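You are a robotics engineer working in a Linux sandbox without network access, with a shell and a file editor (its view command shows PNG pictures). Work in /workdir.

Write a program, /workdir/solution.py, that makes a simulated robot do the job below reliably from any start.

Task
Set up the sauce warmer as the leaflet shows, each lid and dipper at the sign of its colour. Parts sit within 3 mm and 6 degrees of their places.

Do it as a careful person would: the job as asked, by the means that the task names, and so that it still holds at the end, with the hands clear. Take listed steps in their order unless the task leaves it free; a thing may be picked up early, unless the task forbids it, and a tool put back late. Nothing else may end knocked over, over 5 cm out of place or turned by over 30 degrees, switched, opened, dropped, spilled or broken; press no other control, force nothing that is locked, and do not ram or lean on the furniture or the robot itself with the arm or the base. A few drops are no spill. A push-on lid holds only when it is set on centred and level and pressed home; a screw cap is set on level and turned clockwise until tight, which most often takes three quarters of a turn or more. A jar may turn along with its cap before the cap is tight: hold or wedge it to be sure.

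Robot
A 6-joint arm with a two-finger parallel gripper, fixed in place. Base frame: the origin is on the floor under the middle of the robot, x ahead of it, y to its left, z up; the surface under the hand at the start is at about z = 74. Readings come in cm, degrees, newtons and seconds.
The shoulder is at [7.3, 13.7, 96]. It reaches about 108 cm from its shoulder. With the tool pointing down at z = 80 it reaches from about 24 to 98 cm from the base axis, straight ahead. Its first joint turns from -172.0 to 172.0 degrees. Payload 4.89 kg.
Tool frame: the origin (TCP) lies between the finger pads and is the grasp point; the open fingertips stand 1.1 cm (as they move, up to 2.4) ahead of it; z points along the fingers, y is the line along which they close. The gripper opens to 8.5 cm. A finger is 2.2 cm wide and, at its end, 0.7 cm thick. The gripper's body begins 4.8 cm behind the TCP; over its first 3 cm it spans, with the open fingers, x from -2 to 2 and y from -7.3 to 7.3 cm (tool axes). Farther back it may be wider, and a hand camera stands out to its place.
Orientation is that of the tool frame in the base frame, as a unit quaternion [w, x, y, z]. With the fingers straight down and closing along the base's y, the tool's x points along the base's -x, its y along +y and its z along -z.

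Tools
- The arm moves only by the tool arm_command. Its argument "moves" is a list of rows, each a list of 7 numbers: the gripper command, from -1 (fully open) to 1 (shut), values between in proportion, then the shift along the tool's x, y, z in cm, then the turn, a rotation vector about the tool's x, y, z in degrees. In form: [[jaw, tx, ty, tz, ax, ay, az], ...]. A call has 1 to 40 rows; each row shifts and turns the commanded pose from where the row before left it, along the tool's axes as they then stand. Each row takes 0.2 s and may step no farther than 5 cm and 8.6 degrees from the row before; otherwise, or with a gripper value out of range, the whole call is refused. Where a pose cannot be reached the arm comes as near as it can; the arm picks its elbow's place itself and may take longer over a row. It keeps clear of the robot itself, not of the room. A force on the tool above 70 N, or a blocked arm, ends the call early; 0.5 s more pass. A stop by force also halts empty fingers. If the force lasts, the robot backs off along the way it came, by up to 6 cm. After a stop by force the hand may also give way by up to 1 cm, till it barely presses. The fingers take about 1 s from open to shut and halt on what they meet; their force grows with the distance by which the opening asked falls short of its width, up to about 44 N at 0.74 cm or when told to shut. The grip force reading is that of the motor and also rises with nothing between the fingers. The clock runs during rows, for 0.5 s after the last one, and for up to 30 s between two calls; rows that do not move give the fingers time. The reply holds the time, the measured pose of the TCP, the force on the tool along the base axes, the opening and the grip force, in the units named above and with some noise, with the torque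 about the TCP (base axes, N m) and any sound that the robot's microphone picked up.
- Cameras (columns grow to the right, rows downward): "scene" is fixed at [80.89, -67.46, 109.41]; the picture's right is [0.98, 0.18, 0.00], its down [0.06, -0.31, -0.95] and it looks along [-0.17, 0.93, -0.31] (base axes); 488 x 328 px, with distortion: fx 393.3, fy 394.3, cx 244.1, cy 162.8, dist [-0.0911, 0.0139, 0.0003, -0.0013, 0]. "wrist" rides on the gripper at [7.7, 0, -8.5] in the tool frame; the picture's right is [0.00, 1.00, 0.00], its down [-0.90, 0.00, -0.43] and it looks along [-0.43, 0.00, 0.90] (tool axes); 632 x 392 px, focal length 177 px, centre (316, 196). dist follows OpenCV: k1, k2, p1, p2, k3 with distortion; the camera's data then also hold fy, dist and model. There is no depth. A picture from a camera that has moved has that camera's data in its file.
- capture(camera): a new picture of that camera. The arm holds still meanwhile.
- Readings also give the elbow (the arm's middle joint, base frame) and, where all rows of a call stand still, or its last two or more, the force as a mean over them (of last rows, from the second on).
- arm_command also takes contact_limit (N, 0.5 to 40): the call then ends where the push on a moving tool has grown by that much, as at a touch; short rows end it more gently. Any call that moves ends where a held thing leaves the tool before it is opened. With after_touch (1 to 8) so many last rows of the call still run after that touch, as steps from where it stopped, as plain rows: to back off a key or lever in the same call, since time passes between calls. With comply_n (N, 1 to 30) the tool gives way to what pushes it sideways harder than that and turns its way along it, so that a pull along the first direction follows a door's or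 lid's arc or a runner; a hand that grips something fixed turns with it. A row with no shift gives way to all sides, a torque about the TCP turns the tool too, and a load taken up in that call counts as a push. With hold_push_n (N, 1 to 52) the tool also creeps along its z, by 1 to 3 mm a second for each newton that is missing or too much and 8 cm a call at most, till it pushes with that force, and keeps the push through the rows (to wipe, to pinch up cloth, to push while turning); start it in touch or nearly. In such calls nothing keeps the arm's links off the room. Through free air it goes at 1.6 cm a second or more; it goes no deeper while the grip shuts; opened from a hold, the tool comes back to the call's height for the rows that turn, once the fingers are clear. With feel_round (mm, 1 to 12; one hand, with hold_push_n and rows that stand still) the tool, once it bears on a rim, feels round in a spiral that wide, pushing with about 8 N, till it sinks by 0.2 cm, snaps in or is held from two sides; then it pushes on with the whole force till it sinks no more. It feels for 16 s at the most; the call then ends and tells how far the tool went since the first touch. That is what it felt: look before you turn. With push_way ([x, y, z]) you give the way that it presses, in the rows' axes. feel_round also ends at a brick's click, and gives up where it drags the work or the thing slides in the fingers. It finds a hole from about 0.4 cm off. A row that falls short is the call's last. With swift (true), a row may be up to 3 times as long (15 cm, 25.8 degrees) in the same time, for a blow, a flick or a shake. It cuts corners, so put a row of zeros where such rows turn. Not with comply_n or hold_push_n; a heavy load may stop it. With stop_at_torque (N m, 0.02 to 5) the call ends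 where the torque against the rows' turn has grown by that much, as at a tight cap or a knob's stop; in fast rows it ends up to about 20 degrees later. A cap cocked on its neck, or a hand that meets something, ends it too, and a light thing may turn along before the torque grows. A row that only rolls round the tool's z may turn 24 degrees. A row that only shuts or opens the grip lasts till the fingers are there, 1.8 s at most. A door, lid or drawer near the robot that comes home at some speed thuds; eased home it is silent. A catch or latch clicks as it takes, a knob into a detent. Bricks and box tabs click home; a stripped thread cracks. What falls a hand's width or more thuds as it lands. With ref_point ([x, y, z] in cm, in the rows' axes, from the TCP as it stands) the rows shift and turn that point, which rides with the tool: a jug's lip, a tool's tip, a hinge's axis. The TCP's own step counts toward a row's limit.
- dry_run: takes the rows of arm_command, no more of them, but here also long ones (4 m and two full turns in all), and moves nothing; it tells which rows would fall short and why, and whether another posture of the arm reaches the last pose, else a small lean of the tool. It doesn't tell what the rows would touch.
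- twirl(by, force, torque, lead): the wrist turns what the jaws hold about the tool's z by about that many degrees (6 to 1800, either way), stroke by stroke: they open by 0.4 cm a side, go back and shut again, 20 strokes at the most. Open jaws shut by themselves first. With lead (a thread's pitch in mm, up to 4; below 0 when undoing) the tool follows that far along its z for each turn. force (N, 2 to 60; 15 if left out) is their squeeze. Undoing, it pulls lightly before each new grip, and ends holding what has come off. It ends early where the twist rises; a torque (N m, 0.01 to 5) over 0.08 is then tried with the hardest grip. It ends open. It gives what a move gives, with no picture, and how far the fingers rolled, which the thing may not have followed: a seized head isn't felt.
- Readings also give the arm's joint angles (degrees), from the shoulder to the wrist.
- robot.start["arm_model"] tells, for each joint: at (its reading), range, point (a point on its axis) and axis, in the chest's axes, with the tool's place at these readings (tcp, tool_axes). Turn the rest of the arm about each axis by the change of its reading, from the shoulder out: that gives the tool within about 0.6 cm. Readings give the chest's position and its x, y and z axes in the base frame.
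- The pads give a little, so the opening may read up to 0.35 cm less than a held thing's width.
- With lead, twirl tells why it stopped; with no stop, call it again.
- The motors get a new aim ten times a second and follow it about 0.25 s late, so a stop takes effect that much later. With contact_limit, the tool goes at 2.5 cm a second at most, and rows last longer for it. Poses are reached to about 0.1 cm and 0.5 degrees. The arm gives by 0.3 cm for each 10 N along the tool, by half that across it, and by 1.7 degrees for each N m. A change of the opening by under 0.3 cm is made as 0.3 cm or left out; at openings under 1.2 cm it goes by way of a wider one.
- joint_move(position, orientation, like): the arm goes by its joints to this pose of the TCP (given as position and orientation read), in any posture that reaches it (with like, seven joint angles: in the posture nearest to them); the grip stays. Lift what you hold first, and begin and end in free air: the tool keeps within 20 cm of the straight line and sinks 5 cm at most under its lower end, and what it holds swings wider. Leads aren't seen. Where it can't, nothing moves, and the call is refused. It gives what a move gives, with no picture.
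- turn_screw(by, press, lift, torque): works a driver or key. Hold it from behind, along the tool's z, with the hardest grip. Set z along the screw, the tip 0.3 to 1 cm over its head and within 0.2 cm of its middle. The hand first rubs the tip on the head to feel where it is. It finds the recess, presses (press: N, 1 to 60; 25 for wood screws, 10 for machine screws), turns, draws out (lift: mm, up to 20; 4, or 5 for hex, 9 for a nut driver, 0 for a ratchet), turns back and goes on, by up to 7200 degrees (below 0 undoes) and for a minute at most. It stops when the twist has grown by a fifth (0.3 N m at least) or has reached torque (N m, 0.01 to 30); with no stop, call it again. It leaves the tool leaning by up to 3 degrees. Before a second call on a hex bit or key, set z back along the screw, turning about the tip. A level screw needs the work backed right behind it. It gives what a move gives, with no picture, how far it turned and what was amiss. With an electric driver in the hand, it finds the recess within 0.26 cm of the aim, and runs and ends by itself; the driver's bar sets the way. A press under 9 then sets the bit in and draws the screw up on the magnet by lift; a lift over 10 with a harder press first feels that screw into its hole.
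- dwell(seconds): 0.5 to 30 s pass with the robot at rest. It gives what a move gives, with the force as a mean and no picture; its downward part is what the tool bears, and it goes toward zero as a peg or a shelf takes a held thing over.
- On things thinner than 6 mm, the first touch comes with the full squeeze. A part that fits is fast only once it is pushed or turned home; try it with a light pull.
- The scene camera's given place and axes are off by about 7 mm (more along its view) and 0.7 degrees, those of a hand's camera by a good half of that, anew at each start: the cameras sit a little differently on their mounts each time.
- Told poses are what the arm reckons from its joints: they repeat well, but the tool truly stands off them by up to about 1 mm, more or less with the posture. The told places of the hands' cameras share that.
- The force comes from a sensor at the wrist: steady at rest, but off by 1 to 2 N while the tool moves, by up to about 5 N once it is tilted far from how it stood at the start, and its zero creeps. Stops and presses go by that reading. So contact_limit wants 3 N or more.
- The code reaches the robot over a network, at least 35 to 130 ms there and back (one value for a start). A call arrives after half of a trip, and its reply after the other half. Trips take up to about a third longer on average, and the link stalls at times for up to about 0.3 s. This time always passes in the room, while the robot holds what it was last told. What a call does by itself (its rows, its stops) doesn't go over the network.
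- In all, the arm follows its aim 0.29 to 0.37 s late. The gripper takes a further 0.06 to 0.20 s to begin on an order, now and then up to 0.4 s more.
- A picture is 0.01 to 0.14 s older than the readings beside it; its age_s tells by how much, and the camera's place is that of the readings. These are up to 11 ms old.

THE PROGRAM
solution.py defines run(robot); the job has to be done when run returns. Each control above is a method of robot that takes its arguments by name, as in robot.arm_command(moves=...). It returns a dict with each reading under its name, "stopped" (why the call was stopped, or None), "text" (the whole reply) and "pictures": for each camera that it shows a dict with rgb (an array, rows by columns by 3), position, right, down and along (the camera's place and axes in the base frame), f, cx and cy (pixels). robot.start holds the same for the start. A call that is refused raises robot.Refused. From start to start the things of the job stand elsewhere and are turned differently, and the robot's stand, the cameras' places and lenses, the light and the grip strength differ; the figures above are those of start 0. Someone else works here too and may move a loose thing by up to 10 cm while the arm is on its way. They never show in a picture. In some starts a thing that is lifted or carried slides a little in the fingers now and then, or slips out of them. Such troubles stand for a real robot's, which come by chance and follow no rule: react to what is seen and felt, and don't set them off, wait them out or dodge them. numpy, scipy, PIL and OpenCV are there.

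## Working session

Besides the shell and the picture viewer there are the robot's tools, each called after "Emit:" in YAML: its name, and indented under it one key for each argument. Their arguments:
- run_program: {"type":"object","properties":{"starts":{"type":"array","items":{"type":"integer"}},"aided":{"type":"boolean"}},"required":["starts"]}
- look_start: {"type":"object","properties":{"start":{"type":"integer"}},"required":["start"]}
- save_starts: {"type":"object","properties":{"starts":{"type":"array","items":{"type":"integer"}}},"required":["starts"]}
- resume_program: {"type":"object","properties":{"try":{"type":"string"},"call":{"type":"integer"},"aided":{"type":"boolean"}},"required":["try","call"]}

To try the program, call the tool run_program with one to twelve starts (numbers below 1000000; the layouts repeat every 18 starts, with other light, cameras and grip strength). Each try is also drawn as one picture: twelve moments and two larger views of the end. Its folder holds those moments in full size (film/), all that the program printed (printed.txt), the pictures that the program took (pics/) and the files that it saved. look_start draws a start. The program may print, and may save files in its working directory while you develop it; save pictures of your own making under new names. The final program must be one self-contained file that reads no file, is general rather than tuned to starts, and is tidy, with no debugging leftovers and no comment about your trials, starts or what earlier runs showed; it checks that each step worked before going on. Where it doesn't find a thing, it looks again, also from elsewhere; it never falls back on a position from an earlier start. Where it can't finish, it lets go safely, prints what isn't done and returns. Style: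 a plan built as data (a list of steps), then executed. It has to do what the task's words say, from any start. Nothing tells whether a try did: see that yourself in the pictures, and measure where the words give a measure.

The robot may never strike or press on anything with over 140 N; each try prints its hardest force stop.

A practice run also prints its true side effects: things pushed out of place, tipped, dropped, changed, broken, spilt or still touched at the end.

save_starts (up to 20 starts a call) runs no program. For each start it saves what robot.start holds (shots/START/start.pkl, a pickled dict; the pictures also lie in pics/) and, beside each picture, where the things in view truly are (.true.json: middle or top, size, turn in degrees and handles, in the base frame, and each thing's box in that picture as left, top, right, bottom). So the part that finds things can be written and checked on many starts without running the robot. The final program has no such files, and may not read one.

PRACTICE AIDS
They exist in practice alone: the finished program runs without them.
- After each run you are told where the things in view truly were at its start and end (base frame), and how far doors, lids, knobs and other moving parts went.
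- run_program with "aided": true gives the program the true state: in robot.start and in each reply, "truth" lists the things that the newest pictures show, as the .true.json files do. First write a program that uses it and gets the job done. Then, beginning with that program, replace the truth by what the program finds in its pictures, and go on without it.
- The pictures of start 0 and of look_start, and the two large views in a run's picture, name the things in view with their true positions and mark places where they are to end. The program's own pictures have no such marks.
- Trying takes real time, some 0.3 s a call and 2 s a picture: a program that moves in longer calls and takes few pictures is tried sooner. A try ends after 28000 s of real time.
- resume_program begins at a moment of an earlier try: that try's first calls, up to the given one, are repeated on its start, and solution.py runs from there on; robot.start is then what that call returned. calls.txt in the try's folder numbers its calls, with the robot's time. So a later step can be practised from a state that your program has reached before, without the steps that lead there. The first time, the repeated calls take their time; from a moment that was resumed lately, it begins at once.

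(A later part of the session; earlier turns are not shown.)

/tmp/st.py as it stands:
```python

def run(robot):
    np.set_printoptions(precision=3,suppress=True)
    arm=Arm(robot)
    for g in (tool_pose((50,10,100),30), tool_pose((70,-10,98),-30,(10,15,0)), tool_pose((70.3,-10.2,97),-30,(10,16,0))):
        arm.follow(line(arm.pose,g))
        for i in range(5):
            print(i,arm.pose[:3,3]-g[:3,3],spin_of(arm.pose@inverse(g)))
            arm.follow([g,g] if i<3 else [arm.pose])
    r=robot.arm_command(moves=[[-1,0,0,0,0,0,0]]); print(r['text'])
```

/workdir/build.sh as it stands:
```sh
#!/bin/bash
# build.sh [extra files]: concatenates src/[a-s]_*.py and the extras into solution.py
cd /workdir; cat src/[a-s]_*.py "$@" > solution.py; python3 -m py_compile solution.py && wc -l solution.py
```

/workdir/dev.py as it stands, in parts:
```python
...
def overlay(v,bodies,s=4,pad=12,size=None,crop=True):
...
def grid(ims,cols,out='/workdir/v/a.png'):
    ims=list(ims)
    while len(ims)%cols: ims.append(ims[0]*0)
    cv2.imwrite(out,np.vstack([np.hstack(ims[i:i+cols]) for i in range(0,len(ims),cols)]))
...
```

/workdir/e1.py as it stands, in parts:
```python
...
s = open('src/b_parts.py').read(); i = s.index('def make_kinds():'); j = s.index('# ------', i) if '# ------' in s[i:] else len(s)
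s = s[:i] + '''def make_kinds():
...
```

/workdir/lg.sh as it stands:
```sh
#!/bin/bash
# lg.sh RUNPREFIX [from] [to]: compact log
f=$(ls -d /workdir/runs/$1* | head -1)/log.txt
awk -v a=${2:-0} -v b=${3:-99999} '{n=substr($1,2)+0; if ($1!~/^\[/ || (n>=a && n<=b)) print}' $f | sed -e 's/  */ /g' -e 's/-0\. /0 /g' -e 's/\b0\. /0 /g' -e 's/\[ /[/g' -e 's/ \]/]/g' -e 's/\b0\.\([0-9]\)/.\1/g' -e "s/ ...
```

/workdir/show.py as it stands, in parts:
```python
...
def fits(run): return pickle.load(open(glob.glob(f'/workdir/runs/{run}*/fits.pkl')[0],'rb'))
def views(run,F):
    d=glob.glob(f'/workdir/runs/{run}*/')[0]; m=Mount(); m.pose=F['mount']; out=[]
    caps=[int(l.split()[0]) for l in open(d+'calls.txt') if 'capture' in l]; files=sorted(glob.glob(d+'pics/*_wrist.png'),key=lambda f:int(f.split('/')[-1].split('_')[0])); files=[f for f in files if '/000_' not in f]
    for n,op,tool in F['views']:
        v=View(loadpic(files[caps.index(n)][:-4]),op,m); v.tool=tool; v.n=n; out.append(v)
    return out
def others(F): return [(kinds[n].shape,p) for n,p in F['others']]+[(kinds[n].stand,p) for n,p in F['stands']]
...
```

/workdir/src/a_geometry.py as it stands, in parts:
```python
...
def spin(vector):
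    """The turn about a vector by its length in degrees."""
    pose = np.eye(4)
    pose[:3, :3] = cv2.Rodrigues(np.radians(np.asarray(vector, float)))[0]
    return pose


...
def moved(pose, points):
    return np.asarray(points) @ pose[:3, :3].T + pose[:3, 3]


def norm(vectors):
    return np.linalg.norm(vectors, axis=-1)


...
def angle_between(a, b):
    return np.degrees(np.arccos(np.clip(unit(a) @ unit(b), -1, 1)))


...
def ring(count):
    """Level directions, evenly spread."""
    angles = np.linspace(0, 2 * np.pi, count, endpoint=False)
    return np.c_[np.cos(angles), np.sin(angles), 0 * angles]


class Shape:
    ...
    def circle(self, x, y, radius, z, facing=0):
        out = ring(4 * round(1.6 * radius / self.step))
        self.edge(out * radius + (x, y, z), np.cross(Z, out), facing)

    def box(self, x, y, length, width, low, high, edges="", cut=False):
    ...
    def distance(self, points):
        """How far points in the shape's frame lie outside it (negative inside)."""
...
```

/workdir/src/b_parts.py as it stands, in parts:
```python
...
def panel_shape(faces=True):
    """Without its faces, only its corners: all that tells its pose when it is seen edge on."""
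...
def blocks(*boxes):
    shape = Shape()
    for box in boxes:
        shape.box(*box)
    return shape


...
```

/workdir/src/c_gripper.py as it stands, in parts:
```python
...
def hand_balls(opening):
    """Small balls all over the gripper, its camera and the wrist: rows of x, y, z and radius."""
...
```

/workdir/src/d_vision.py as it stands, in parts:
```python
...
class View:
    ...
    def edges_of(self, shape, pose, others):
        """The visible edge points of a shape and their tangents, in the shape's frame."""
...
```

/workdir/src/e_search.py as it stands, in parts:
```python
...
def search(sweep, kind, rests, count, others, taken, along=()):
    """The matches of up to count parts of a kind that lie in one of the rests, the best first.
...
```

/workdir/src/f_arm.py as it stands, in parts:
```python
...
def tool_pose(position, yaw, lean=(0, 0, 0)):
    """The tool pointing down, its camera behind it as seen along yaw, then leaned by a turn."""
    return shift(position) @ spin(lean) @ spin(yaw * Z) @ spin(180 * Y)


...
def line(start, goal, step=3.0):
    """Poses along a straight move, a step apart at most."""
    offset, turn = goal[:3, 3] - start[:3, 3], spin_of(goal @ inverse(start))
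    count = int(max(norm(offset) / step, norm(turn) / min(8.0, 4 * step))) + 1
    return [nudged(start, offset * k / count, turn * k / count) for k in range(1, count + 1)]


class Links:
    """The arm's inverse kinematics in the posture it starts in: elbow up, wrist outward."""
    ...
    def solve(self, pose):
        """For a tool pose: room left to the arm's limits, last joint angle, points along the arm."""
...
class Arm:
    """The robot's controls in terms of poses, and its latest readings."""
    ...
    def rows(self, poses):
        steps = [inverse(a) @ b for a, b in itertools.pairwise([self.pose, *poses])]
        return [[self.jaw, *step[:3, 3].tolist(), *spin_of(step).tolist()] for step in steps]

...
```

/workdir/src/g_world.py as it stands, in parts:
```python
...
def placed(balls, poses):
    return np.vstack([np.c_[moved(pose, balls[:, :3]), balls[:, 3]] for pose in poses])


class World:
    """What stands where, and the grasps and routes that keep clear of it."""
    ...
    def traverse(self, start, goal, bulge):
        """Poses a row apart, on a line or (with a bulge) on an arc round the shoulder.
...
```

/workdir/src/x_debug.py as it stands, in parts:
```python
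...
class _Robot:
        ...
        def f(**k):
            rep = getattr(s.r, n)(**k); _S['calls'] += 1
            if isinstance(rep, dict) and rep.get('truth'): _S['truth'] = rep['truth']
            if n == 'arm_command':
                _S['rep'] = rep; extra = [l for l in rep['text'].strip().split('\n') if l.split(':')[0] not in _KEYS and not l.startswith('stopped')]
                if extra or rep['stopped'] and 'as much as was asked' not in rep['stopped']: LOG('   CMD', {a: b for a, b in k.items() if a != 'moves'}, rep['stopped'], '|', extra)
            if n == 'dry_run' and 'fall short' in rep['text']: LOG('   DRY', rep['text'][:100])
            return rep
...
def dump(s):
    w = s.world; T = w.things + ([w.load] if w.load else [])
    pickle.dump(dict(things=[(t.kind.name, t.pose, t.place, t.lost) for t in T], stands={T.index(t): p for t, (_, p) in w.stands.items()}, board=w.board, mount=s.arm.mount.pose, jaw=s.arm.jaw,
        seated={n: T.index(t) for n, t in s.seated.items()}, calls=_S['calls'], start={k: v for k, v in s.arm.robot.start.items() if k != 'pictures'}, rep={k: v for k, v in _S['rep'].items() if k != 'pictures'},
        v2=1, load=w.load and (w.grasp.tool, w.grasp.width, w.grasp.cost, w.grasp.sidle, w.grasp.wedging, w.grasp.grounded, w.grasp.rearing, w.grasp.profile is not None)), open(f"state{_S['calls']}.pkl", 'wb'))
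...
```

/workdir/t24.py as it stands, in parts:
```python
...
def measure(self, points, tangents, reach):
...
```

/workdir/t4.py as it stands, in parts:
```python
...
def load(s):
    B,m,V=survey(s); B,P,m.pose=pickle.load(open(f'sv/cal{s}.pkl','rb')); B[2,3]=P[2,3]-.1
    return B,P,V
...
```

```bash
cd /workdir; ./lg.sh 033_start34 200 | head -30;  ./lg.sh 033_start32 100 | head -20; cat show.py st.py
```

```text
[200] SITS pot True [-.2 .18 -.03] [.1 -.1 0] | true [-.04 .05 -.24] tilt 0 inbase [-.1 -1. 8.]
[200] right pot: pick at [-43.7 -16.9 2.7] tilt 0 cost .9 w8.3 lean 12/13 clr 2.2/1.7 hid .0
[202] DRY would fall short: row 16, 17, 18, 19, 20, 21 (row 16: the arm would meet the robot's body; short by 
[203] DRY would fall short: row 22, 23, 24, 25, 26 (row 22: the arm would meet the robot's body; short by 1.8 
[204] DRY would fall short: row 22, 23, 24, 25, 26, 27 (row 22: the arm would meet the robot's body; short by 
[205] DRY would fall short: row 24, 25, 26, 27, 28, 29, 30 (row 24: the arm would meet the robot's body; short
[206] DRY would fall short: row 13, 14, 15, 16, 17, 18, 19, 20, 21 (row 13: the arm would meet the robot's bod
[206] TROUBLE there is no clear route [-.5 5.9 17.8]
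[206] right pot: pick at [-43.7 -16.9 2.7] tilt 0 cost .9 w8.3 lean 12/13 clr 3.0/1.7 hid .0
[208] DRY would fall short: row 18, 19, 20, 21, 22 (row 18: the arm would meet the robot's body; short by 2.4 
[209] DRY would fall short: row 24, 25, 26, 27 (row 24: the arm would meet the robot's body; short by 2.1 cm a
[210] DRY would fall short: row 17, 18, 19, 20, 21, 22, 23 (row 17: the arm would meet the robot's body; short
[211] DRY would fall short: row 24, 25, 26, 27, 28 (row 24: the arm would meet the robot's body; short by 2.1 
[212] DRY would fall short: row 19, 20, 21, 22, 23, 24, 25, 26 (row 19: the arm would meet the robot's body; s
[213] DRY would fall short: row 26, 27, 28, 29, 30, 31 (row 26: the arm would meet the robot's body; short by 
[214] DRY would fall short: row 21, 22, 23, 24, 25, 26, 27, 28 (row 21: the arm would meet the robot's body; s
[215] DRY would fall short: row 14, 15, 16, 17, 18, 19, 20, 21, 22 (row 14: the arm would meet the robot's bod
[215] TROUBLE there is no clear route [-.5 5.9 17.8]
[215] right pot: pick at [-43.7 -16.9 2.7] tilt 0 cost 1.3 w8.3 lean 12/14 clr 3.0/2.0 hid .0
[217] DRY would fall short: row 20, 21, 22, 23, 24, 25 (row 20: the arm would meet the robot's body; short by 
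[218] DRY would fall short: row 24, 25, 26, 27 (row 24: the arm would meet the robot's body; short by 2.1 cm a
[219] DRY would fall short: row 19, 20, 21, 22, 23, 24, 25, 26 (row 19: the arm would meet the robot's body; s
[220] DRY would fall short: row 24, 25, 26, 27, 28 (row 24: the arm would meet the robot's body; short by 2.1 
[221] DRY would fall short: row 21, 22, 23, 24, 25, 26, 27, 28, 29 (row 21: the arm would meet the robot's bod
[222] DRY would fall short: row 26, 27, 28, 29, 30, 31 (row 26: the arm would meet the robot's body; short by 
[223] DRY would fall short: row 11, 12, 13, 14, 15, 16, 17, 18, 19, 20, 21 (row 11: the arm would meet the rob
[224] DRY would fall short: row 14, 15, 16, 17, 18, 19, 20, 21, 22 (row 14: the arm would meet the robot's bod
[224] TROUBLE there is no clear route [-.5 5.9 17.8]
[224] right pot: pick at [-43.7 -16.9 2.7] tilt 0 cost 1.3 w8.3 lean 12/14 clr 2.2/2.0 hid .0
[226] DRY would fall short: row 18, 19, 20, 21, 22, 23, 24, 25 (row 18: the arm would meet the robot's body; s
[100] SLID w4.36 e0.80 c1.0 s0.6 [0 0 .04] [.2 -1. 0] | true [-.09 .01 -.15] tilt 2
[102] hold w4.36 e0.75 c1.0 s0.6 [0 0 0.] [0 0 -0.] | true [-.1 .02 -.1] tilt 2
[103] home True [.03 .03 .09] stopped
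[106] refit candle True e0.45 c1.0 s0.7 [-.06 .09 0] [-.1 -.3 0]
[106] SITS candle True [-.06 .09 0] [-.1 -.3 0] | true [0 .02 -.1] tilt 0 inbase [8.94 -.87 2.9]
[106] left panel: pick at [20.8 -2. 4.7] tilt 0 cost .2 w0.5 lean 0/0 clr 1.6/3.0 hid .0
[110] refit panel True e0.45 c1.0 s0.1 [.06 0 0] [0 .1 -.3]
[114] TROUBLE it is not to be seen in the fingers [20.8 -2. 13.1]
[115] TROUBLE it is not to be seen in the fingers [20.8 -2. 13.1]
[116] TROUBLE it is not to be seen in the fingers [20.8 -2. 13.1]
[117] TROUBLE it is not to be seen in the fingers [20.8 -2. 13.1]
[118] TROUBLE it is not to be seen in the fingers [20.8 -2. 13.1]
[119] TROUBLE it is not to be seen in the fingers [20.8 -2. 13.1]
[120] TROUBLE it is not to be seen in the fingers [20.8 -2. 13.1]
[121] TROUBLE it is not to be seen in the fingers [20.8 -2. 13.1]
[122] TROUBLE it is not to be seen in the fingers [20.8 -2. 13.1]
[126] hold w0.47 e0.16 c1.0 s0.5 [0 0 0.] [0 0 0.] 
[130] refit panel False e0.12 c0.0 s0.1 [0 0 0.] [0 0 -0.]
[132] END 355s real, cpu 82s, clock 244.6
# show.py RUN idx...|tag=.. : overlays of the logged fits
from dev import *
kinds=make_kinds()
def fits(run): return pickle.load(open(glob.glob(f'/workdir/runs/{run}*/fits.pkl')[0],'rb'))
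def views(run,F):
    d=glob.glob(f'/workdir/runs/{run}*/')[0]; m=Mount(); m.pose=F['mount']; out=[]
    caps=[int(l.split()[0]) for l in open(d+'calls.txt') if 'capture' in l]; files=sorted(glob.glob(d+'pics/*_wrist.png'),key=lambda f:int(f.split('/')[-1].split('_')[0])); files=[f for f in files if '/000_' not in f]
    for n,op,tool in F['views']:
        v=View(loadpic(files[caps.index(n)][:-4]),op,m); v.tool=tool; v.n=n; out.append(v)
    return out
def others(F): return [(kinds[n].shape,p) for n,p in F['others']]+[(kinds[n].stand,p) for n,p in F['stands']]
if __name__=='__main__':
    run=sys.argv[1]; A=fits(run); ims=[]
    for a in sys.argv[2:]:
        n,_,kind=a.partition(':')
        for F in [F for F in A if F['views'][-1][0]==int(n) and (kind in F['kind'])][:1]:
            v=views(run,F)[-1]; im=overlay(v,[(kinds[F['kind']].shape,F['pose'])],pad=25,size=(500,400)); cv2.putText(im,f"{n} {F['tag']} {F['kind']}",(3,14),0,.5,(0,255,255),1); ims.append(im)
    grid(ims,min(3,len(ims)))
# offline: W = state('runs/X/stateN.pkl')
from dev import *
class Fake:
    def __init__(s, start): s.start = start
def state(path):
    D = pickle.load(open('/workdir/' + path, 'rb')); s = Worker(Fake(D['start']), make_plan())
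    w = s.world; T = [Thing(s.scout.kinds[n], p, pl, h and 'v2' in D) for n, p, pl, h in D['things']]; w.things = list(T); s.scout.base = [t for t in T if t.kind.name == 'base'][0]
    w.stands = {T[i]: (T[i].kind.stand, p) for i, p in D['stands'].items()}; w.board = D['board']; w.furniture = [table_shape()]; s.arm.mount.pose = D['mount']; s.arm.jaw = D['jaw']; s.arm.note(D['rep'])
    s.seated = {n: T[i] for n, i in D['seated'].items()}
    if D['load']: w.load = w.things.pop(); w.grasp = Grasp(*D['load'][:5])
    return s
def named(W, n): return [t for t in W.world.things if t.kind.name == n]
plan = {s.name: s for s in make_plan()}
```

```bash
cd /workdir; cat pic.py | head -20; cat dev.py | head -50; sed -n 106,116p runs/033_start32/calls.txt | cut -c1-120; ls runs/033_start32/pics | tail -16 | tr '\n' ' '
```

```text
# pic.py RUN cols scale call...: montage of the wrist pictures taken at these calls
import sys,glob,cv2,numpy as np
d=glob.glob(f'/workdir/runs/{sys.argv[1]}*/')[0]; cols,s=int(sys.argv[2]),float(sys.argv[3])
caps=[int(l.split()[0]) for l in open(d+'calls.txt') if 'capture' in l]; files=sorted((f for f in glob.glob(d+'pics/*_wrist.png') if '/000_' not in f),key=lambda f:int(f.split('/')[-1].split('_')[0])); caps=caps[-len(files):]
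ims=[]
for n in map(int,sys.argv[4:]):
    i=int(np.argmin(abs(np.array(caps)-n))); im=cv2.resize((255*(cv2.imread(files[i])/255.)**.8).astype(np.uint8),None,fx=s,fy=s,interpolation=cv2.INTER_AREA if s<1 else cv2.INTER_CUBIC); cv2.putText(im,str(caps[i]),(3,14),0,.5,(0,255,255),1); ims.append(im)
while len(ims)%cols: ims.append(ims[0]*0)
cv2.imwrite('/workdir/v/a.png',np.vstack([np.hstack(ims[i:i+cols]) for i in range(0,len(ims),cols)]))
import glob,pickle,sys,json,time
for f in sorted(glob.glob('/workdir/src/[a-s]_*.py')): exec(compile(open(f).read(),f,'exec'))
np.set_printoptions(precision=2,suppress=True,linewidth=160)
def loadpic(base):
    j=json.load(open(base+'.json')); j['rgb']=cv2.imread(base+'.png')[:,:,::-1].copy(); return j
def truth(s):
    T=[]
    for c in ('scene','wrist'):
        for t in json.load(open(f'/workdir/shots/{s%18}/pics/000_{c}.true.json'))['things']:
            if not any(u['centre']==t['centre'] for u in T): T.append(t)
    return T
def true_board(s):
    t=[t for t in truth(s) if t['name'].startswith('red sambal')][0]
    g=[t for t in truth(s) if t['name'].startswith('yellow dhal')][0]
    return shift(*t['centre'][:2],75)@spin(t['yaw']*Z)@shift(-20,12.5,0)
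def overlay(v,bodies,s=4,pad=12,size=None,crop=True):
    uv=np.vstack([v.project(moved(pose,v.edges_of(shape,pose,[])[0]))[0] for shape,pose in bodies])
    if crop and len(uv): l,t_=np.maximum(uv.min(0)-pad,0).astype(int); r,b=(uv.max(0)+pad).astype(int)
    else: l=t_=0; r=b=1000
    im=v.rgb[t_:b,l:r,::-1]
    if size: s=min(size[0]/im.shape[1],size[1]/im.shape[0])
    im=cv2.resize((255*(im/255.)**.7).astype(np.uint8),None,fx=s,fy=s,interpolation=cv2.INTER_CUBIC)
    for u in uv: cv2.circle(im,tuple(int(x) for x in ((u-[l,t_]+.5)*s-.5).round()),1 if s>2.6 else 0,(255,0,255),-1)
    if size:
        o=np.zeros((size[1],size[0],3),np.uint8); h,w=im[:size[1],:size[0]].shape[:2]; o[:h,:w]=im[:h,:w]; im=o
    return im
def grid(ims,cols,out='/workdir/v/a.png'):
    ims=list(ims)
    while len(ims)%cols: ims.append(ims[0]*0)
    cv2.imwrite(out,np.vstack([np.hstack(ims[i:i+cols]) for i in range(0,len(ims),cols)]))
def survey(s):
    d=pickle.load(open(f'/workdir/sv/{s}.pkl','rb')); m=Mount()
    return d['B'],m,{tag:[View(p,w,m) for t,p,w in d['out'] if t==tag] for tag in ('high','survey','cal')}
106 206.9 s capture
107 209.0 s arm_command
108 209.1 s dry_run
109 213.9 s arm_command
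110 213.9 s capture
111 219.2 s arm_command
112 220.9 s arm_command
113 224.1 s arm_command
114 224.1 s capture
115 224.5 s capture
116 224.9 s capture
140_wrist.json 140_wrist.png 141_wrist.json 141_wrist.png 142_wrist.json 142_wrist.png 143_wrist.json 143_wrist.png 144_wrist.json 144_wrist.png 145_wrist.json 145_wrist.png 148_wrist.json 148_wrist.png 153_wrist.json 153_wrist.png 
```

```bash
cd /workdir; python3 - <<'EOF'
import glob,cv2,numpy as np
d='/workdir/runs/033_start32/'
caps=[int(l.split()[0]) for l in open(d+'calls.txt') if 'capture' in l]; files=sorted((f for f in glob.glob(d+'pics/*_wrist.png') if '/000_' not in f),key=lambda f:int(f.split('/')[-1].split('_')[0]))
ims=[]
for n in (110,114,126):
    im=cv2.imread(files[caps.index(n)])[110:350,216:416]
    ims.append(cv2.resize((255*(im/255.)**.8).astype(np.uint8),None,fx=2.5,fy=2.5,interpolation=cv2.INTER_CUBIC))
cv2.imwrite('v/a.png',np.hstack(ims))
EOF
```

```text
(no output)
```

View /workdir/v/a.png

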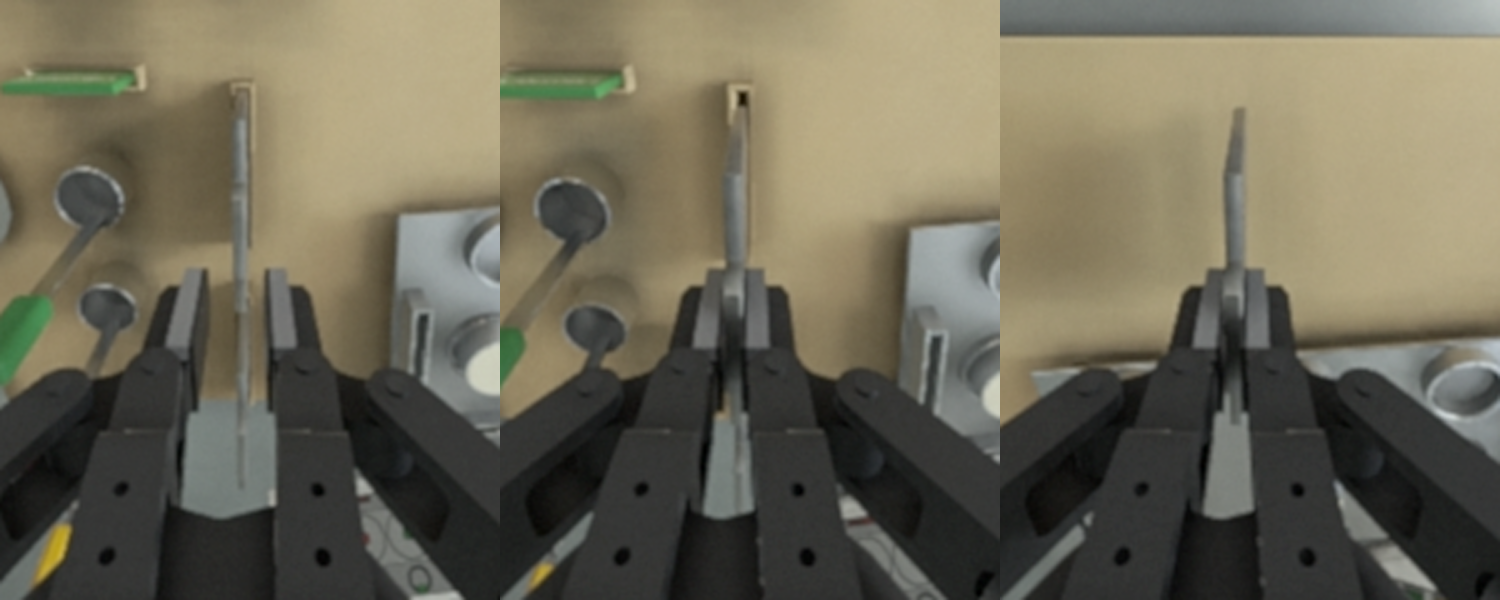

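```bash
cd /workdir; cat > t30.py <<'EOF'
from show import *
run=sys.argv[1]; A=fits(run); ims=[]
prof=panel_shape(False)
for F in A:
    if F['kind']=='panel' and F['tag']=='hold' and F['views'][-1][0] in map(int,sys.argv[2:]):
        v=views(run,F)[-1]
        for key in ('before','pose'):
            p=F[key]; pts,tan=v.edges_of(prof,p,others(F)); off,cl,_=v.measure(moved(p,pts),tan@p[:3,:3].T,1.5)
            print(v.n,key,[(tuple(a[1:].round(1)),round(float(o),1),round(float(c),1)) for a,o,c in zip(pts,off,cl)])
            ims.append(overlay(v,[(prof,p)],pad=20,size=(250,600)))
grid(ims,len(ims))
EOF
python3 t30.py 033_start19 161 164 | sed 's/np.float64//g'; ./lg.sh 033_start19 153 172; python3 t30.py 033_start32 126 | sed 's/np.float64//g';python3 t30.py 033_start19 161 164 >/dev/null
```

```text
161 before [(((4.5), (0.0)), -1.0, 0.9), (((4.5), (0.0)), -1.2, 0.0), (((4.5), (8.0)), 1.1, 1.0), (((4.5), (8.0)), 1.0, 0.8), (((2.0), (8.0)), -1.3, 0.0), (((2.0), (8.0)), -1.5, 0.0), (((2.0), (8.0)), -0.1, 0.2), (((1.7), (9.2)), -1.2, 0.0), (((1.7), (9.2)), 0.3, 1.0), (((1.7), (9.2)), -0.4, 0.9)]
161 pose [(((4.5), (0.0)), 0.6, 1.0), (((4.5), (0.0)), 0.5, 0.7), (((4.5), (8.0)), 0.0, 0.9), (((4.5), (8.0)), -0.1, 0.8), (((2.0), (8.0)), -1.8, 0.0), (((2.0), (8.0)), -1.8, 0.0), (((2.0), (8.0)), 1.1, 0.5), (((1.7), (9.2)), -1.8, 0.0), (((1.7), (9.2)), 0.5, 1.0), (((1.7), (9.2)), -0.3, 1.0)]
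164 before [(((4.5), (0.0)), -1.8, 0.0), (((4.5), (0.0)), -1.8, 0.0), (((4.5), (8.0)), -1.4, 0.0), (((4.5), (8.0)), -1.3, 0.6), (((2.0), (8.0)), -1.8, 0.0), (((2.0), (8.0)), -1.8, 0.0), (((2.0), (8.0)), 0.9, 1.0), (((1.7), (9.2)), 1.4, 0.4), (((1.7), (9.2)), 1.5, 1.0), (((1.7), (9.2)), 1.4, 0.9)]
164 pose [(((4.5), (0.0)), -0.0, 0.9), (((4.5), (0.0)), -0.0, 1.0), (((4.5), (8.0)), 1.5, 0.2), (((4.5), (8.0)), -0.6, 0.7), (((2.0), (8.0)), -1.2, 0.0), (((2.0), (8.0)), -1.2, 0.0), (((2.0), (8.0)), -0.9, 1.0), (((1.7), (9.2)), 0.1, 0.4), (((1.7), (9.2)), 0.3, 1.0), (((1.7), (9.2)), 0.2, 0.8)]
[153] SITS panel True [-.01 .04 0] [-.3 -.1 -1.] 
[153] right panel: pick at [20.8 -2. 4.7] tilt 0 cost 1.1 w0.5 lean 0/0 clr 1.9/3.0 hid .0
[161] SLID w0.47 e0.28 c1.0 s0.4 [.89 0 .14] [0 5.6 0] 
[164] SLID w0.47 e0.27 c1.0 s0.4 [-.86 0 -.25] [0 -5.6 0] 
[166] hold w0.47 e0.23 c1.0 s0.4 [0 0 0.] [0 0 0.] 
[169] home True [.05 0 .24] stopped
[172] SITS panel True [.03 .03 -.01] [0 -.4 -.3] 
[172] top plate: pick at [-25.5 0 1.8] tilt 0 cost 3.0 w1.45 lean 43/43 clr .7/3.0 hid .3
126 before [(((4.5), (0.0)), 1.1, 1.0), (((4.5), (0.0)), 1.0, 1.0), (((4.5), (8.0)), -1.6, 0.0), (((4.5), (8.0)), 0.6, 0.4), (((4.5), (8.0)), -1.8, 0.0), (((2.0), (8.0)), -1.2, 0.0), (((2.0), (8.0)), -1.2, 0.0), (((1.7), (9.2)), 1.7, 0.0), (((-1.7), (9.2)), 0.4, 1.0), (((-1.7), (9.2)), -1.2, 0.0), (((-4.5), (8.0)), 0.6, 0.7), (((-4.5), (8.0)), 0.7, 1.0), (((-4.5), (8.0)), -1.8, 0.0)]
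126 pose [(((4.5), (0.0)), 1.1, 1.0), (((4.5), (0.0)), 1.0, 1.0), (((4.5), (8.0)), -1.6, 0.0), (((4.5), (8.0)), 0.6, 0.4), (((4.5), (8.0)), -1.8, 0.0), (((2.0), (8.0)), -1.2, 0.0), (((2.0), (8.0)), -1.2, 0.0), (((1.7), (9.2)), 1.7, 0.0), (((-1.7), (9.2)), 0.4, 1.0), (((-1.7), (9.2)), -1.2, 0.0), (((-4.5), (8.0)), 0.6, 0.7), (((-4.5), (8.0)), 0.7, 1.0), (((-4.5), (8.0)), -1.8, 0.0)]
```

View /workdir/v/a.png

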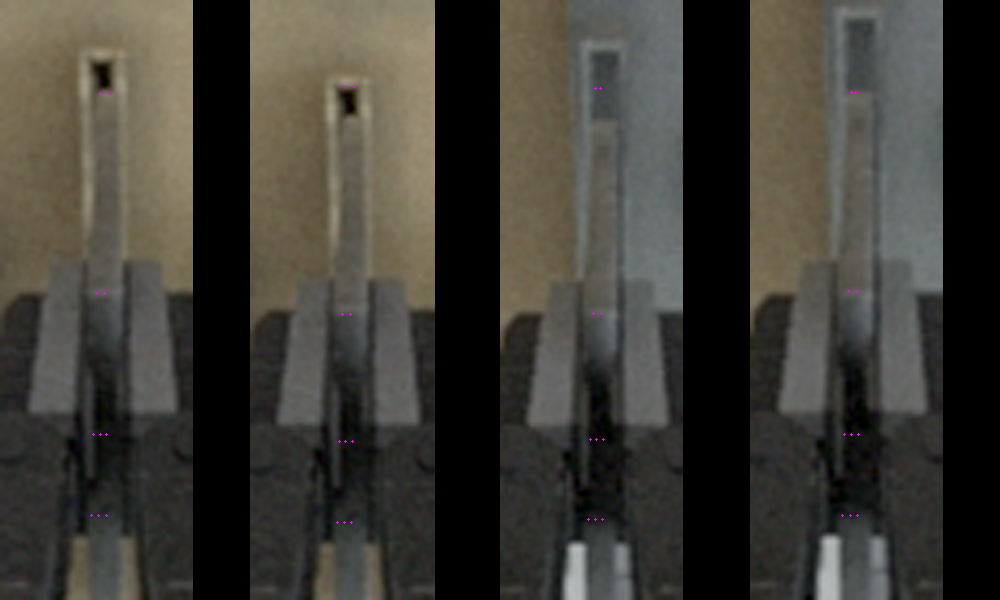

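```bash
cd /workdir; ./lg.sh 033_start19 482 508 | cut -c1-150; python3 show.py 033_start19 490:sign 493:sign 495:sign 499:sign 501:sign 468:sign
```

```text
[482] SITS green sign True [.01 .04 -.01] [-.1 -.2 1.1] | true [.09 0 -.29] tilt 0 inbase [0 -7.8 4.]
[482] red sign: pick at [20.1 -12.5 2.3] tilt 0 cost 3.0 w5.2 lean 12/12 clr 1.3/.8 hid .0
[486] refit red sign True e0.77 c1.0 s0.4 [.09 .08 0] [-.1 0 -.2]
[490] hold w5.18 e0.81 c1.0 s0.4 [-.08 -.04 .01] [.5 -.2 0] | true [.02 .2 -.19] tilt 0
[493] SLID w5.18 e0.78 c1.0 s0.4 [.12 .05 .01] [-.3 1.8 -.4] | true [.03 -.16 -.15] tilt 1
[495] SLID w5.18 e0.79 c1.0 s0.5 [.5 .03 .29] [-.4 14.2 -.3] | true [.03 -.29 .3] tilt 2
[497] home False [-.05 -.02 .55] stopped
[499] SLID w5.18 e0.67 c1.0 s0.5 [-.75 .01 -.04] [.1 -14.8 .1] | true [-.02 -.41 -.1] tilt 16
[501] SLID w5.18 e0.80 c1.0 s0.5 [.17 -.01 -.01] [.1 2.3 .3] | true [.01 -.38 .1] tilt 1
[503] home False [-.04 -.03 .86] stopped
[504] CMD {'hold_push_n': 8, 'feel_round': 3} stopped in row 3: it sank and bears again, or is held from two sides| ['the tool went since the first to
[505] hold w5.18 e0.67 c1.0 s0.3 [0 0 0.] [0 0 0.] | true [-.02 -.35 .05] tilt 4
[505] home True [-.01 .23 -.35] stopped
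[508] SITS red sign True [.01 0 -.02] [.1 .2 -.9] | true [-.02 -.05 -.33] tilt 0 inbase [8.93 -7.77 4.]
```

View /workdir/v/a.png

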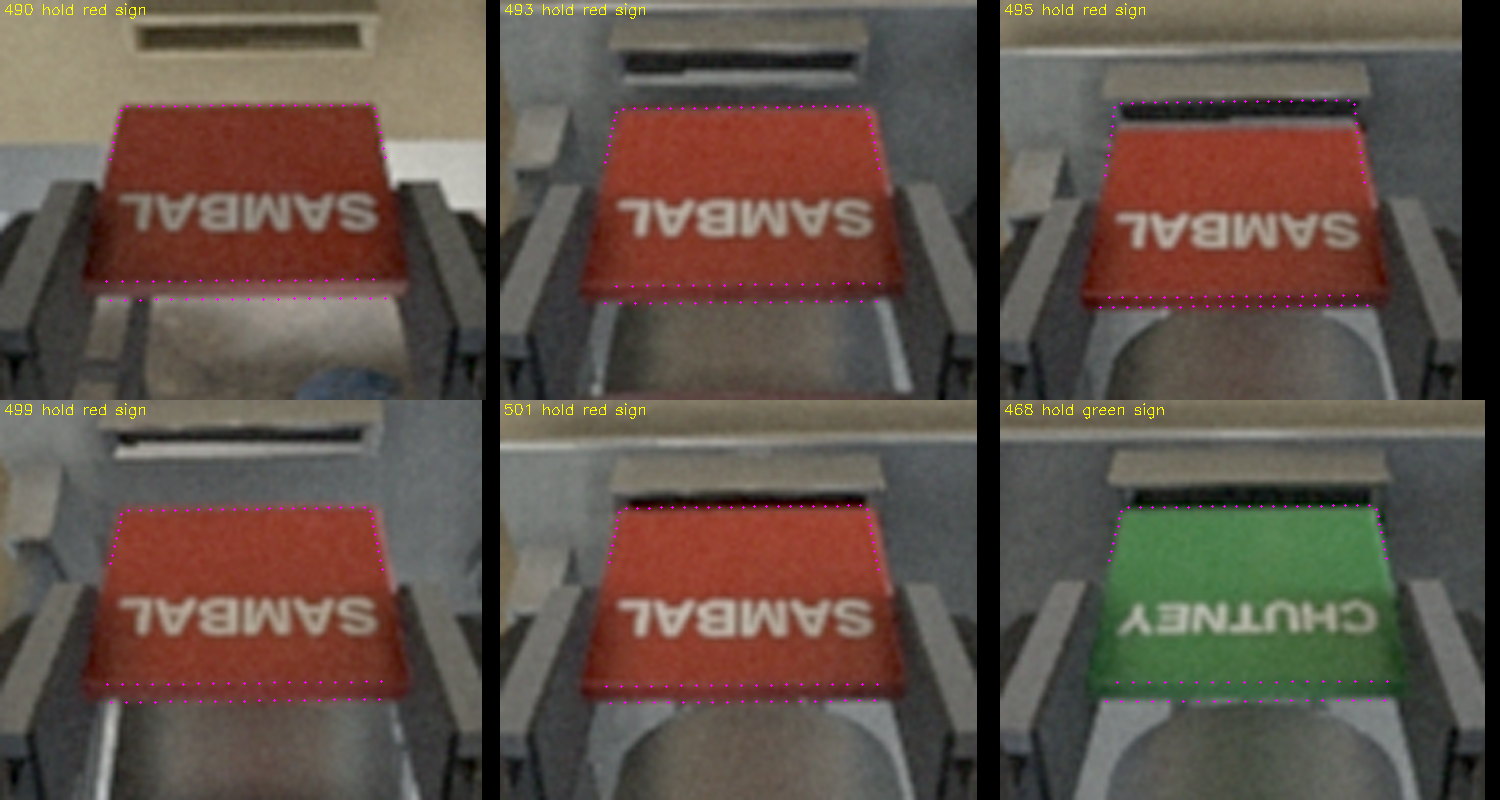

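```bash
cd /workdir; cat > src/z_body.py <<'EOF'


import pickle, re
def run(robot):
    arm = Arm(robot); w = World(arm.links); rng = np.random.default_rng(1); out = []
    for k in range(900):
        b = rng.uniform(-125, 125); z = rng.choice([76, 78, 80, 83, 87, 92, 98, 106, 115, 122]); yaw = b + rng.uniform(-180, 180)
        lean = ring(360)[rng.integers(360)] * rng.choice([0, 0, 0, 12, 25, 45])
        u = spin(b * Z)[:3, 0]; c = np.array([6, 0, z])
        ray = [tool_pose(c + r * u, yaw, lean) for r in np.arange(46, 13, -1.0)]
        if arm.links.solve(ray[0])[0] < 0: continue
        tr = w.traverse(arm.pose, ray[0], 1); tr = [tr[int(i)] for i in np.linspace(0, len(tr) - 1, 8)[1:]]
        try: t = robot.dry_run(moves=arm.rows(tr + ray))['text']
        except robot.Refused as e: print(e); continue
        out.append((ray, t))
    pickle.dump((out, {k: v for k, v in robot.start.items() if k != 'pictures'}), open('body.pkl', 'wb'))
EOF
./build.sh src/z_body.py
```

```text
1937 solution.py
```

Emit:
run_program:
  starts: [34]
  aided: true

```text
start 34: the program ran to its end; ended at 42 s after 666 calls; force stops 0; side effects: none; picture: runs/034_start34/film.png
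truly, at the start (base frame, cm): warmer base middle [38.5, 45.5, 77.0], turned 0.0 degrees; warming candle middle [42.2, 31.1, 76.1], turned 174.0 degrees; sauce pot middle [-5.3, 22.2, 77.6], turned -47.0 degrees; yellow knob lid middle [83.1, 38.7, 76.5], turned -134.0 degrees; yellow dipper middle [69.0, 55.0, 82.0], turned 76.0 degrees; yellow dhal sign middle [67.5, 26.5, 77.2], turned 0.0 degrees; warming candle middle [23.2, 28.4, 76.1], turned -18.0 degrees; sauce pot middle [-0.3, 39.0, 77.6], turned 0.0 degrees; green knob lid middle [79.5, 52.4, 76.6], turned 69.0 degrees; green dipper middle [67.5, 38.1, 82.0], turned 0.0 degrees; green chutney sign middle [67.5, 32.0, 77.2], turned 0.0 degrees; warming candle middle [41.7, 20.5, 75.7], turned -137.0 degrees; sauce pot middle [1.1, 50.9, 77.6], turned -86.0 degrees; red knob lid middle [82.1, 22.1, 76.6], turned 159.0 degrees; red dipper middle [63.6, 45.9, 82.0], turned -140.0 degrees; red sambal sign middle [58.5, 26.5, 77.2], turned 0.0 degrees
truly, at the end (base frame, cm): warmer base middle [38.5, 45.5, 77.0], turned 0.0 degrees; warming candle middle [42.2, 31.1, 76.1], turned 174.0 degrees; sauce pot middle [-5.3, 22.2, 77.6], turned -47.0 degrees; yellow knob lid middle [83.1, 38.7, 76.5], turned -134.0 degrees; yellow dipper middle [69.0, 55.0, 82.0], turned 76.0 degrees; yellow dhal sign middle [67.5, 26.5, 77.2], turned 0.0 degrees; warming candle middle [23.2, 28.4, 76.1], turned -18.0 degrees; sauce pot middle [-0.3, 39.0, 77.6], turned 0.0 degrees; green knob lid middle [79.5, 52.4, 76.6], turned 69.0 degrees; green dipper middle [67.5, 38.1, 82.0], turned 0.0 degrees; green chutney sign middle [67.5, 32.0, 77.2], turned 0.0 degrees; warming candle middle [41.7, 20.5, 75.7], turned -137.0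 degrees; sauce pot middle [1.1, 50.9, 77.6], turned -86.0 degrees; red knob lid middle [82.1, 22.1, 76.6], turned 159.0 degrees; red dipper middle [63.6, 45.9, 82.0], turned -140.0 degrees; red sambal sign middle [58.5, 26.5, 77.2], turned 0.0 degrees
```

```bash
cd /workdir; cat > t31.py <<'EOF'
from dev import *
import re
out,start=pickle.load(open('runs/034_start34/body.pkl','rb')); L=Links(start); w=World(L)
print(L.shoulder,L.upper,L.fore,L.offset,L.hand,L.knuckle)
D=[]; why=collections.Counter()
for ray,t in out:
    m=re.search(r'row (\d+): ([^;]*);',t)
    if not m: why['none']+=1; D.append((ray,None,None)); continue
    k=int(m.group(1))-8; why[m.group(2)+(' (transit)' if k<1 else '')]+=1
    if k>=1: D.append((ray,k,m.group(2)))
print(why); print(out[3][1][:400])
pickle.dump(D,open('/tmp/body.pkl','wb'))
for reason in set(d[2] for d in D if d[2]):
    rooms=np.array([L.solve(r[k])[0] for r,k,y in D if y==reason])
    print(reason,len(rooms),np.percentile(rooms,[0,10,25,50,75,90,100]))
EOF
python3 t31.py
```

```text
[ 6.01  0.02 96.01] 42.504881409906325 39.203828169612386 13.39882 24.201255000000003 10.003989944441026
Counter({"the arm would meet the robot's body": 502, 'none': 112, 'joint 6 at its end (1 is at the shoulder)': 23, "the arm can't take that pose from this posture": 18, "the arm would meet the robot's body (transit)": 11})
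every row is in reach
joint 6 at its end (1 is at the shoulder) 23 [-11.   -10.93  -6.48  -3.71  -3.24  -3.11  -2.88]
the arm would meet the robot's body 502 [-10.05  -4.74  -2.01  -0.45   0.25   2.07   9.79]
the arm can't take that pose from this posture 18 [-15.   -15.   -14.85 -14.52 -14.09 -12.23 -12.12]
```

```bash
cd /workdir; cat > t32.py <<'EOF'
from dev import *
out,start=pickle.load(open('runs/034_start34/body.pkl','rb')); L=Links(start); w=World(L)
D=pickle.load(open('/tmp/body.pkl','rb')); B=hand_balls(8.5); box=blocks((0,0,34,27,0,80))
def feats(p):
    room,roll,pts=L.solve(p); b=placed(B,[p])
    ped=(box.distance(b[:,:3])-b[:,3]).min(); i=(box.distance(b[:,:3])-b[:,3]).argmin()
    col=(norm(b[:,:2]-(6,0))-b[:,3]); 
    q=pts-L.shoulder
    return dict(room=room,roll=roll,ped=ped,hand_r=col.min(),tcp_r=norm(p[:2,3]-(6,0)),z=p[2,3],bear=np.degrees(np.arctan2(p[1,3],p[0,3]-6)),lean=angle_between(p[:3,2],-Z),wr=norm(q[0,:2]),wz=q[0,2],jr=norm(q[2,:2]),jz=q[2,2],span=norm(q[4]),mast=norm(pts[:,:2]-L.MAST).min(),hm=(norm(b[:,:2]-L.MAST)-b[:,3]).min())
if __name__=='__main__':
    F=[feats(r[k]) for r,k,y in D if y and 'body' in y]
    import matplotlib; matplotlib.use('Agg'); import matplotlib.pyplot as P
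    G={k:np.array([f[k] for f in F]) for k in F[0]}; s=G['room']>-1
    fig,ax=P.subplots(2,3,figsize=(14,8))
    for a,(x,y,c) in zip(ax.ravel(),[('z','ped','room'),('z','hand_r','roll'),('bear','ped','z'),('wr','wz','lean'),('jr','jz','lean'),('bear','hm','z')]):
        m=a.scatter(G[x][s]+np.random.randn(s.sum())*.3*(x=='z'),G[y][s],c=G[c][s],s=12,cmap='jet'); a.set_xlabel(x); a.set_ylabel(y); P.colorbar(m,ax=a,label=c); a.grid()
    P.tight_layout(); P.savefig('v/a.png',dpi=90)
EOF
python3 t32.py 2>&1 | tail -3
```

```text
    import matplotlib; matplotlib.use('Agg'); import matplotlib.pyplot as P
    ^^^^^^^^^^^^^^^^^
ModuleNotFoundError: No module named 'matplotlib'
```

```bash
cd /workdir; cat > plot.py <<'EOF'
import cv2,numpy as np
def scatter(x,y,c,xl,yl,cl,W=460,H=360):
    im=np.full((H,W,3),255,np.uint8); x0,x1,y0,y1=x.min(),x.max()+1e-6,y.min(),y.max()+1e-6
    px=lambda v:int(40+(v-x0)/(x1-x0)*(W-55)); py=lambda v:int(H-25-(v-y0)/(y1-y0)*(H-50))
    def ticks(a,b):
        st=[s for s in (.01,.02,.05,.1,.2,.5,1,2,5,10,20,50,100) if (b-a)/s<10][0]; return np.arange(np.ceil(a/st)*st,b,st)
    for t in ticks(x0,x1): cv2.line(im,(px(t),20),(px(t),H-22),(220,220,220)); cv2.putText(im,f'{t:.4g}',(px(t)-10,H-8),0,.4,(0,0,0))
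    for t in ticks(y0,y1): cv2.line(im,(38,py(t)),(W,py(t)),(220,220,220)); cv2.putText(im,f'{t:.4g}',(2,py(t)+4),0,.4,(0,0,0))
    col=cv2.applyColorMap(np.uint8((c-c.min())/(np.ptp(c)+1e-9)*255)[:,None],cv2.COLORMAP_JET)[:,0]
    for a,b,k in zip(x,y,col): cv2.circle(im,(px(a),py(b)),2,tuple(map(int,k)),-1)
    cv2.putText(im,f'{yl} vs {xl}; colour {cl} {c.min():.3g}..{c.max():.3g}',(40,13),0,.45,(0,0,0)); return im
EOF
python3 - <<'EOF'
import re
s=open('/workdir/t32.py').read(); i=s.index("    import matplotlib")
s=s[:i]+'''    from plot import scatter
    G={k:np.array([f[k] for f in F]) for k in F[0]}; s=G['room']>-1
    grid([scatter(G[x][s]+np.random.randn(s.sum())*.3*(x=='z'),G[y][s],G[c][s],x,y,c) for x,y,c in [('z','ped','room'),('z','hand_r','roll'),('bear','ped','z'),('wr','wz','lean'),('jr','jz','lean'),('bear','hm','z')]],3)
'''
open('/workdir/t32.py','w').write(s)
EOF
python3 t32.py
```

```text
(no output)
```

View /workdir/v/a.png

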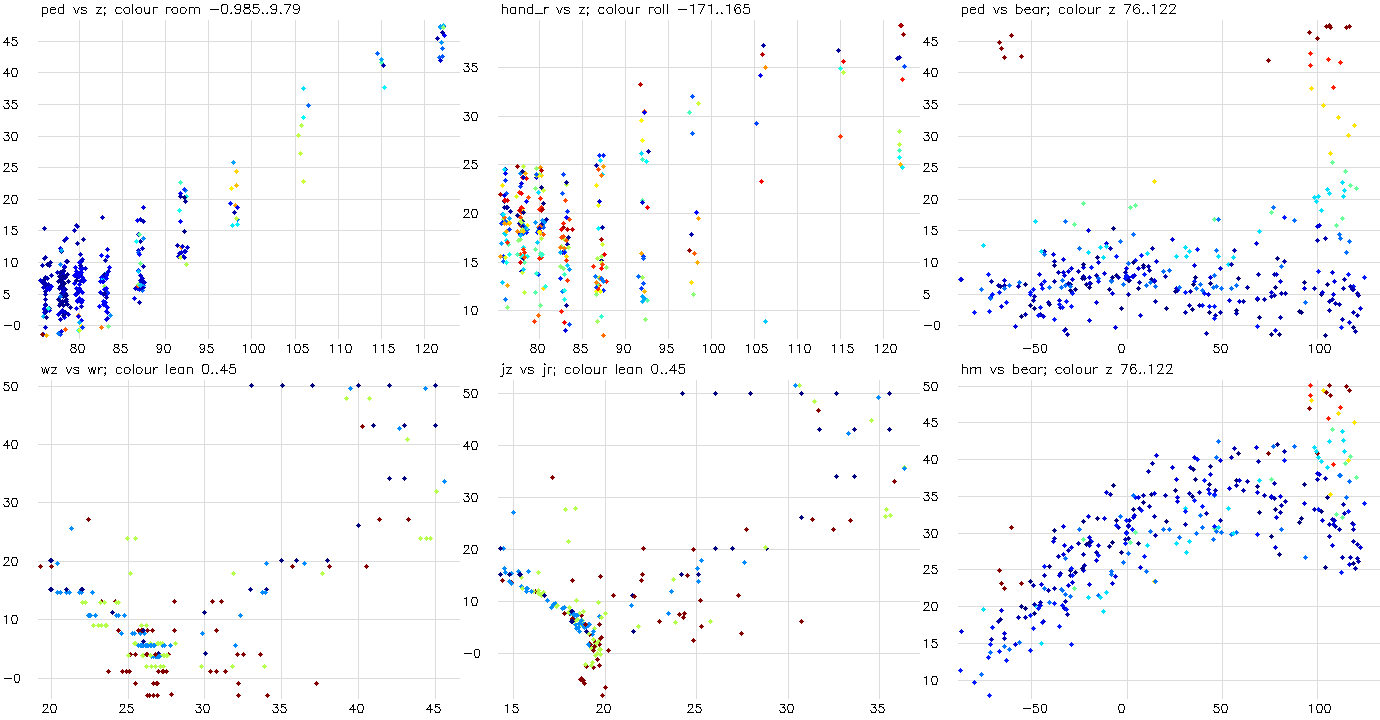

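```bash
cd /workdir; cat > t33.py <<'EOF'
from t32 import *
from plot import scatter
def more(p):
    f=feats(p); room,roll,pts=L.solve(p); e=pts[-1]; f.update(ex=e[0],ey=e[1],ez=e[2])
    d=norm(pts[:,:2]-L.MAST); f['arg']=d.argmin(); f['mx'],f['my'],f['mz']=pts[d.argmin()]; f['pitch']=np.degrees(np.arctan2(*(pts[4]-L.shoulder)[[2]],norm((pts[4]-L.shoulder)[:2]))); return f
F=[more(r[k]) for r,k,y in D if y and 'body' in y]; G={k:np.array([f[k] for f in F]) for k in F[0]}
s=G['span']<17; t=~s&(G['room']>-6)
grid([scatter(G[x][m],G[y][m],G[c][m],x,y,c) for x,y,c,m in [('pitch','span','lean',s&(G['span']>10)),('bear','span','pitch',s&(G['span']>10)),('ex','ey','ez',t),('mx','my','mz',t),('mz','mast','arg',t),('bear','ped','room',t&(G['ped']<6))]],3)
EOF
python3 t33.py; python3 -c "
import pickle,numpy as np
o,s=pickle.load(open('/workdir/runs/034_start34/body.pkl','rb')); print(s['arm_model']['range'], s['arm_model']['at'])"
```

```text
[[-170.0, 170.0], [-95.0, 112.0], [0.0, 0.0], [2.0, 164.0], [-66.0, 273.0], [-170.0, 170.0], [-175.0, 175.0]] [48.24, -3.82, 0.0, 104.74, 100.92, 90.02, 48.2]
```

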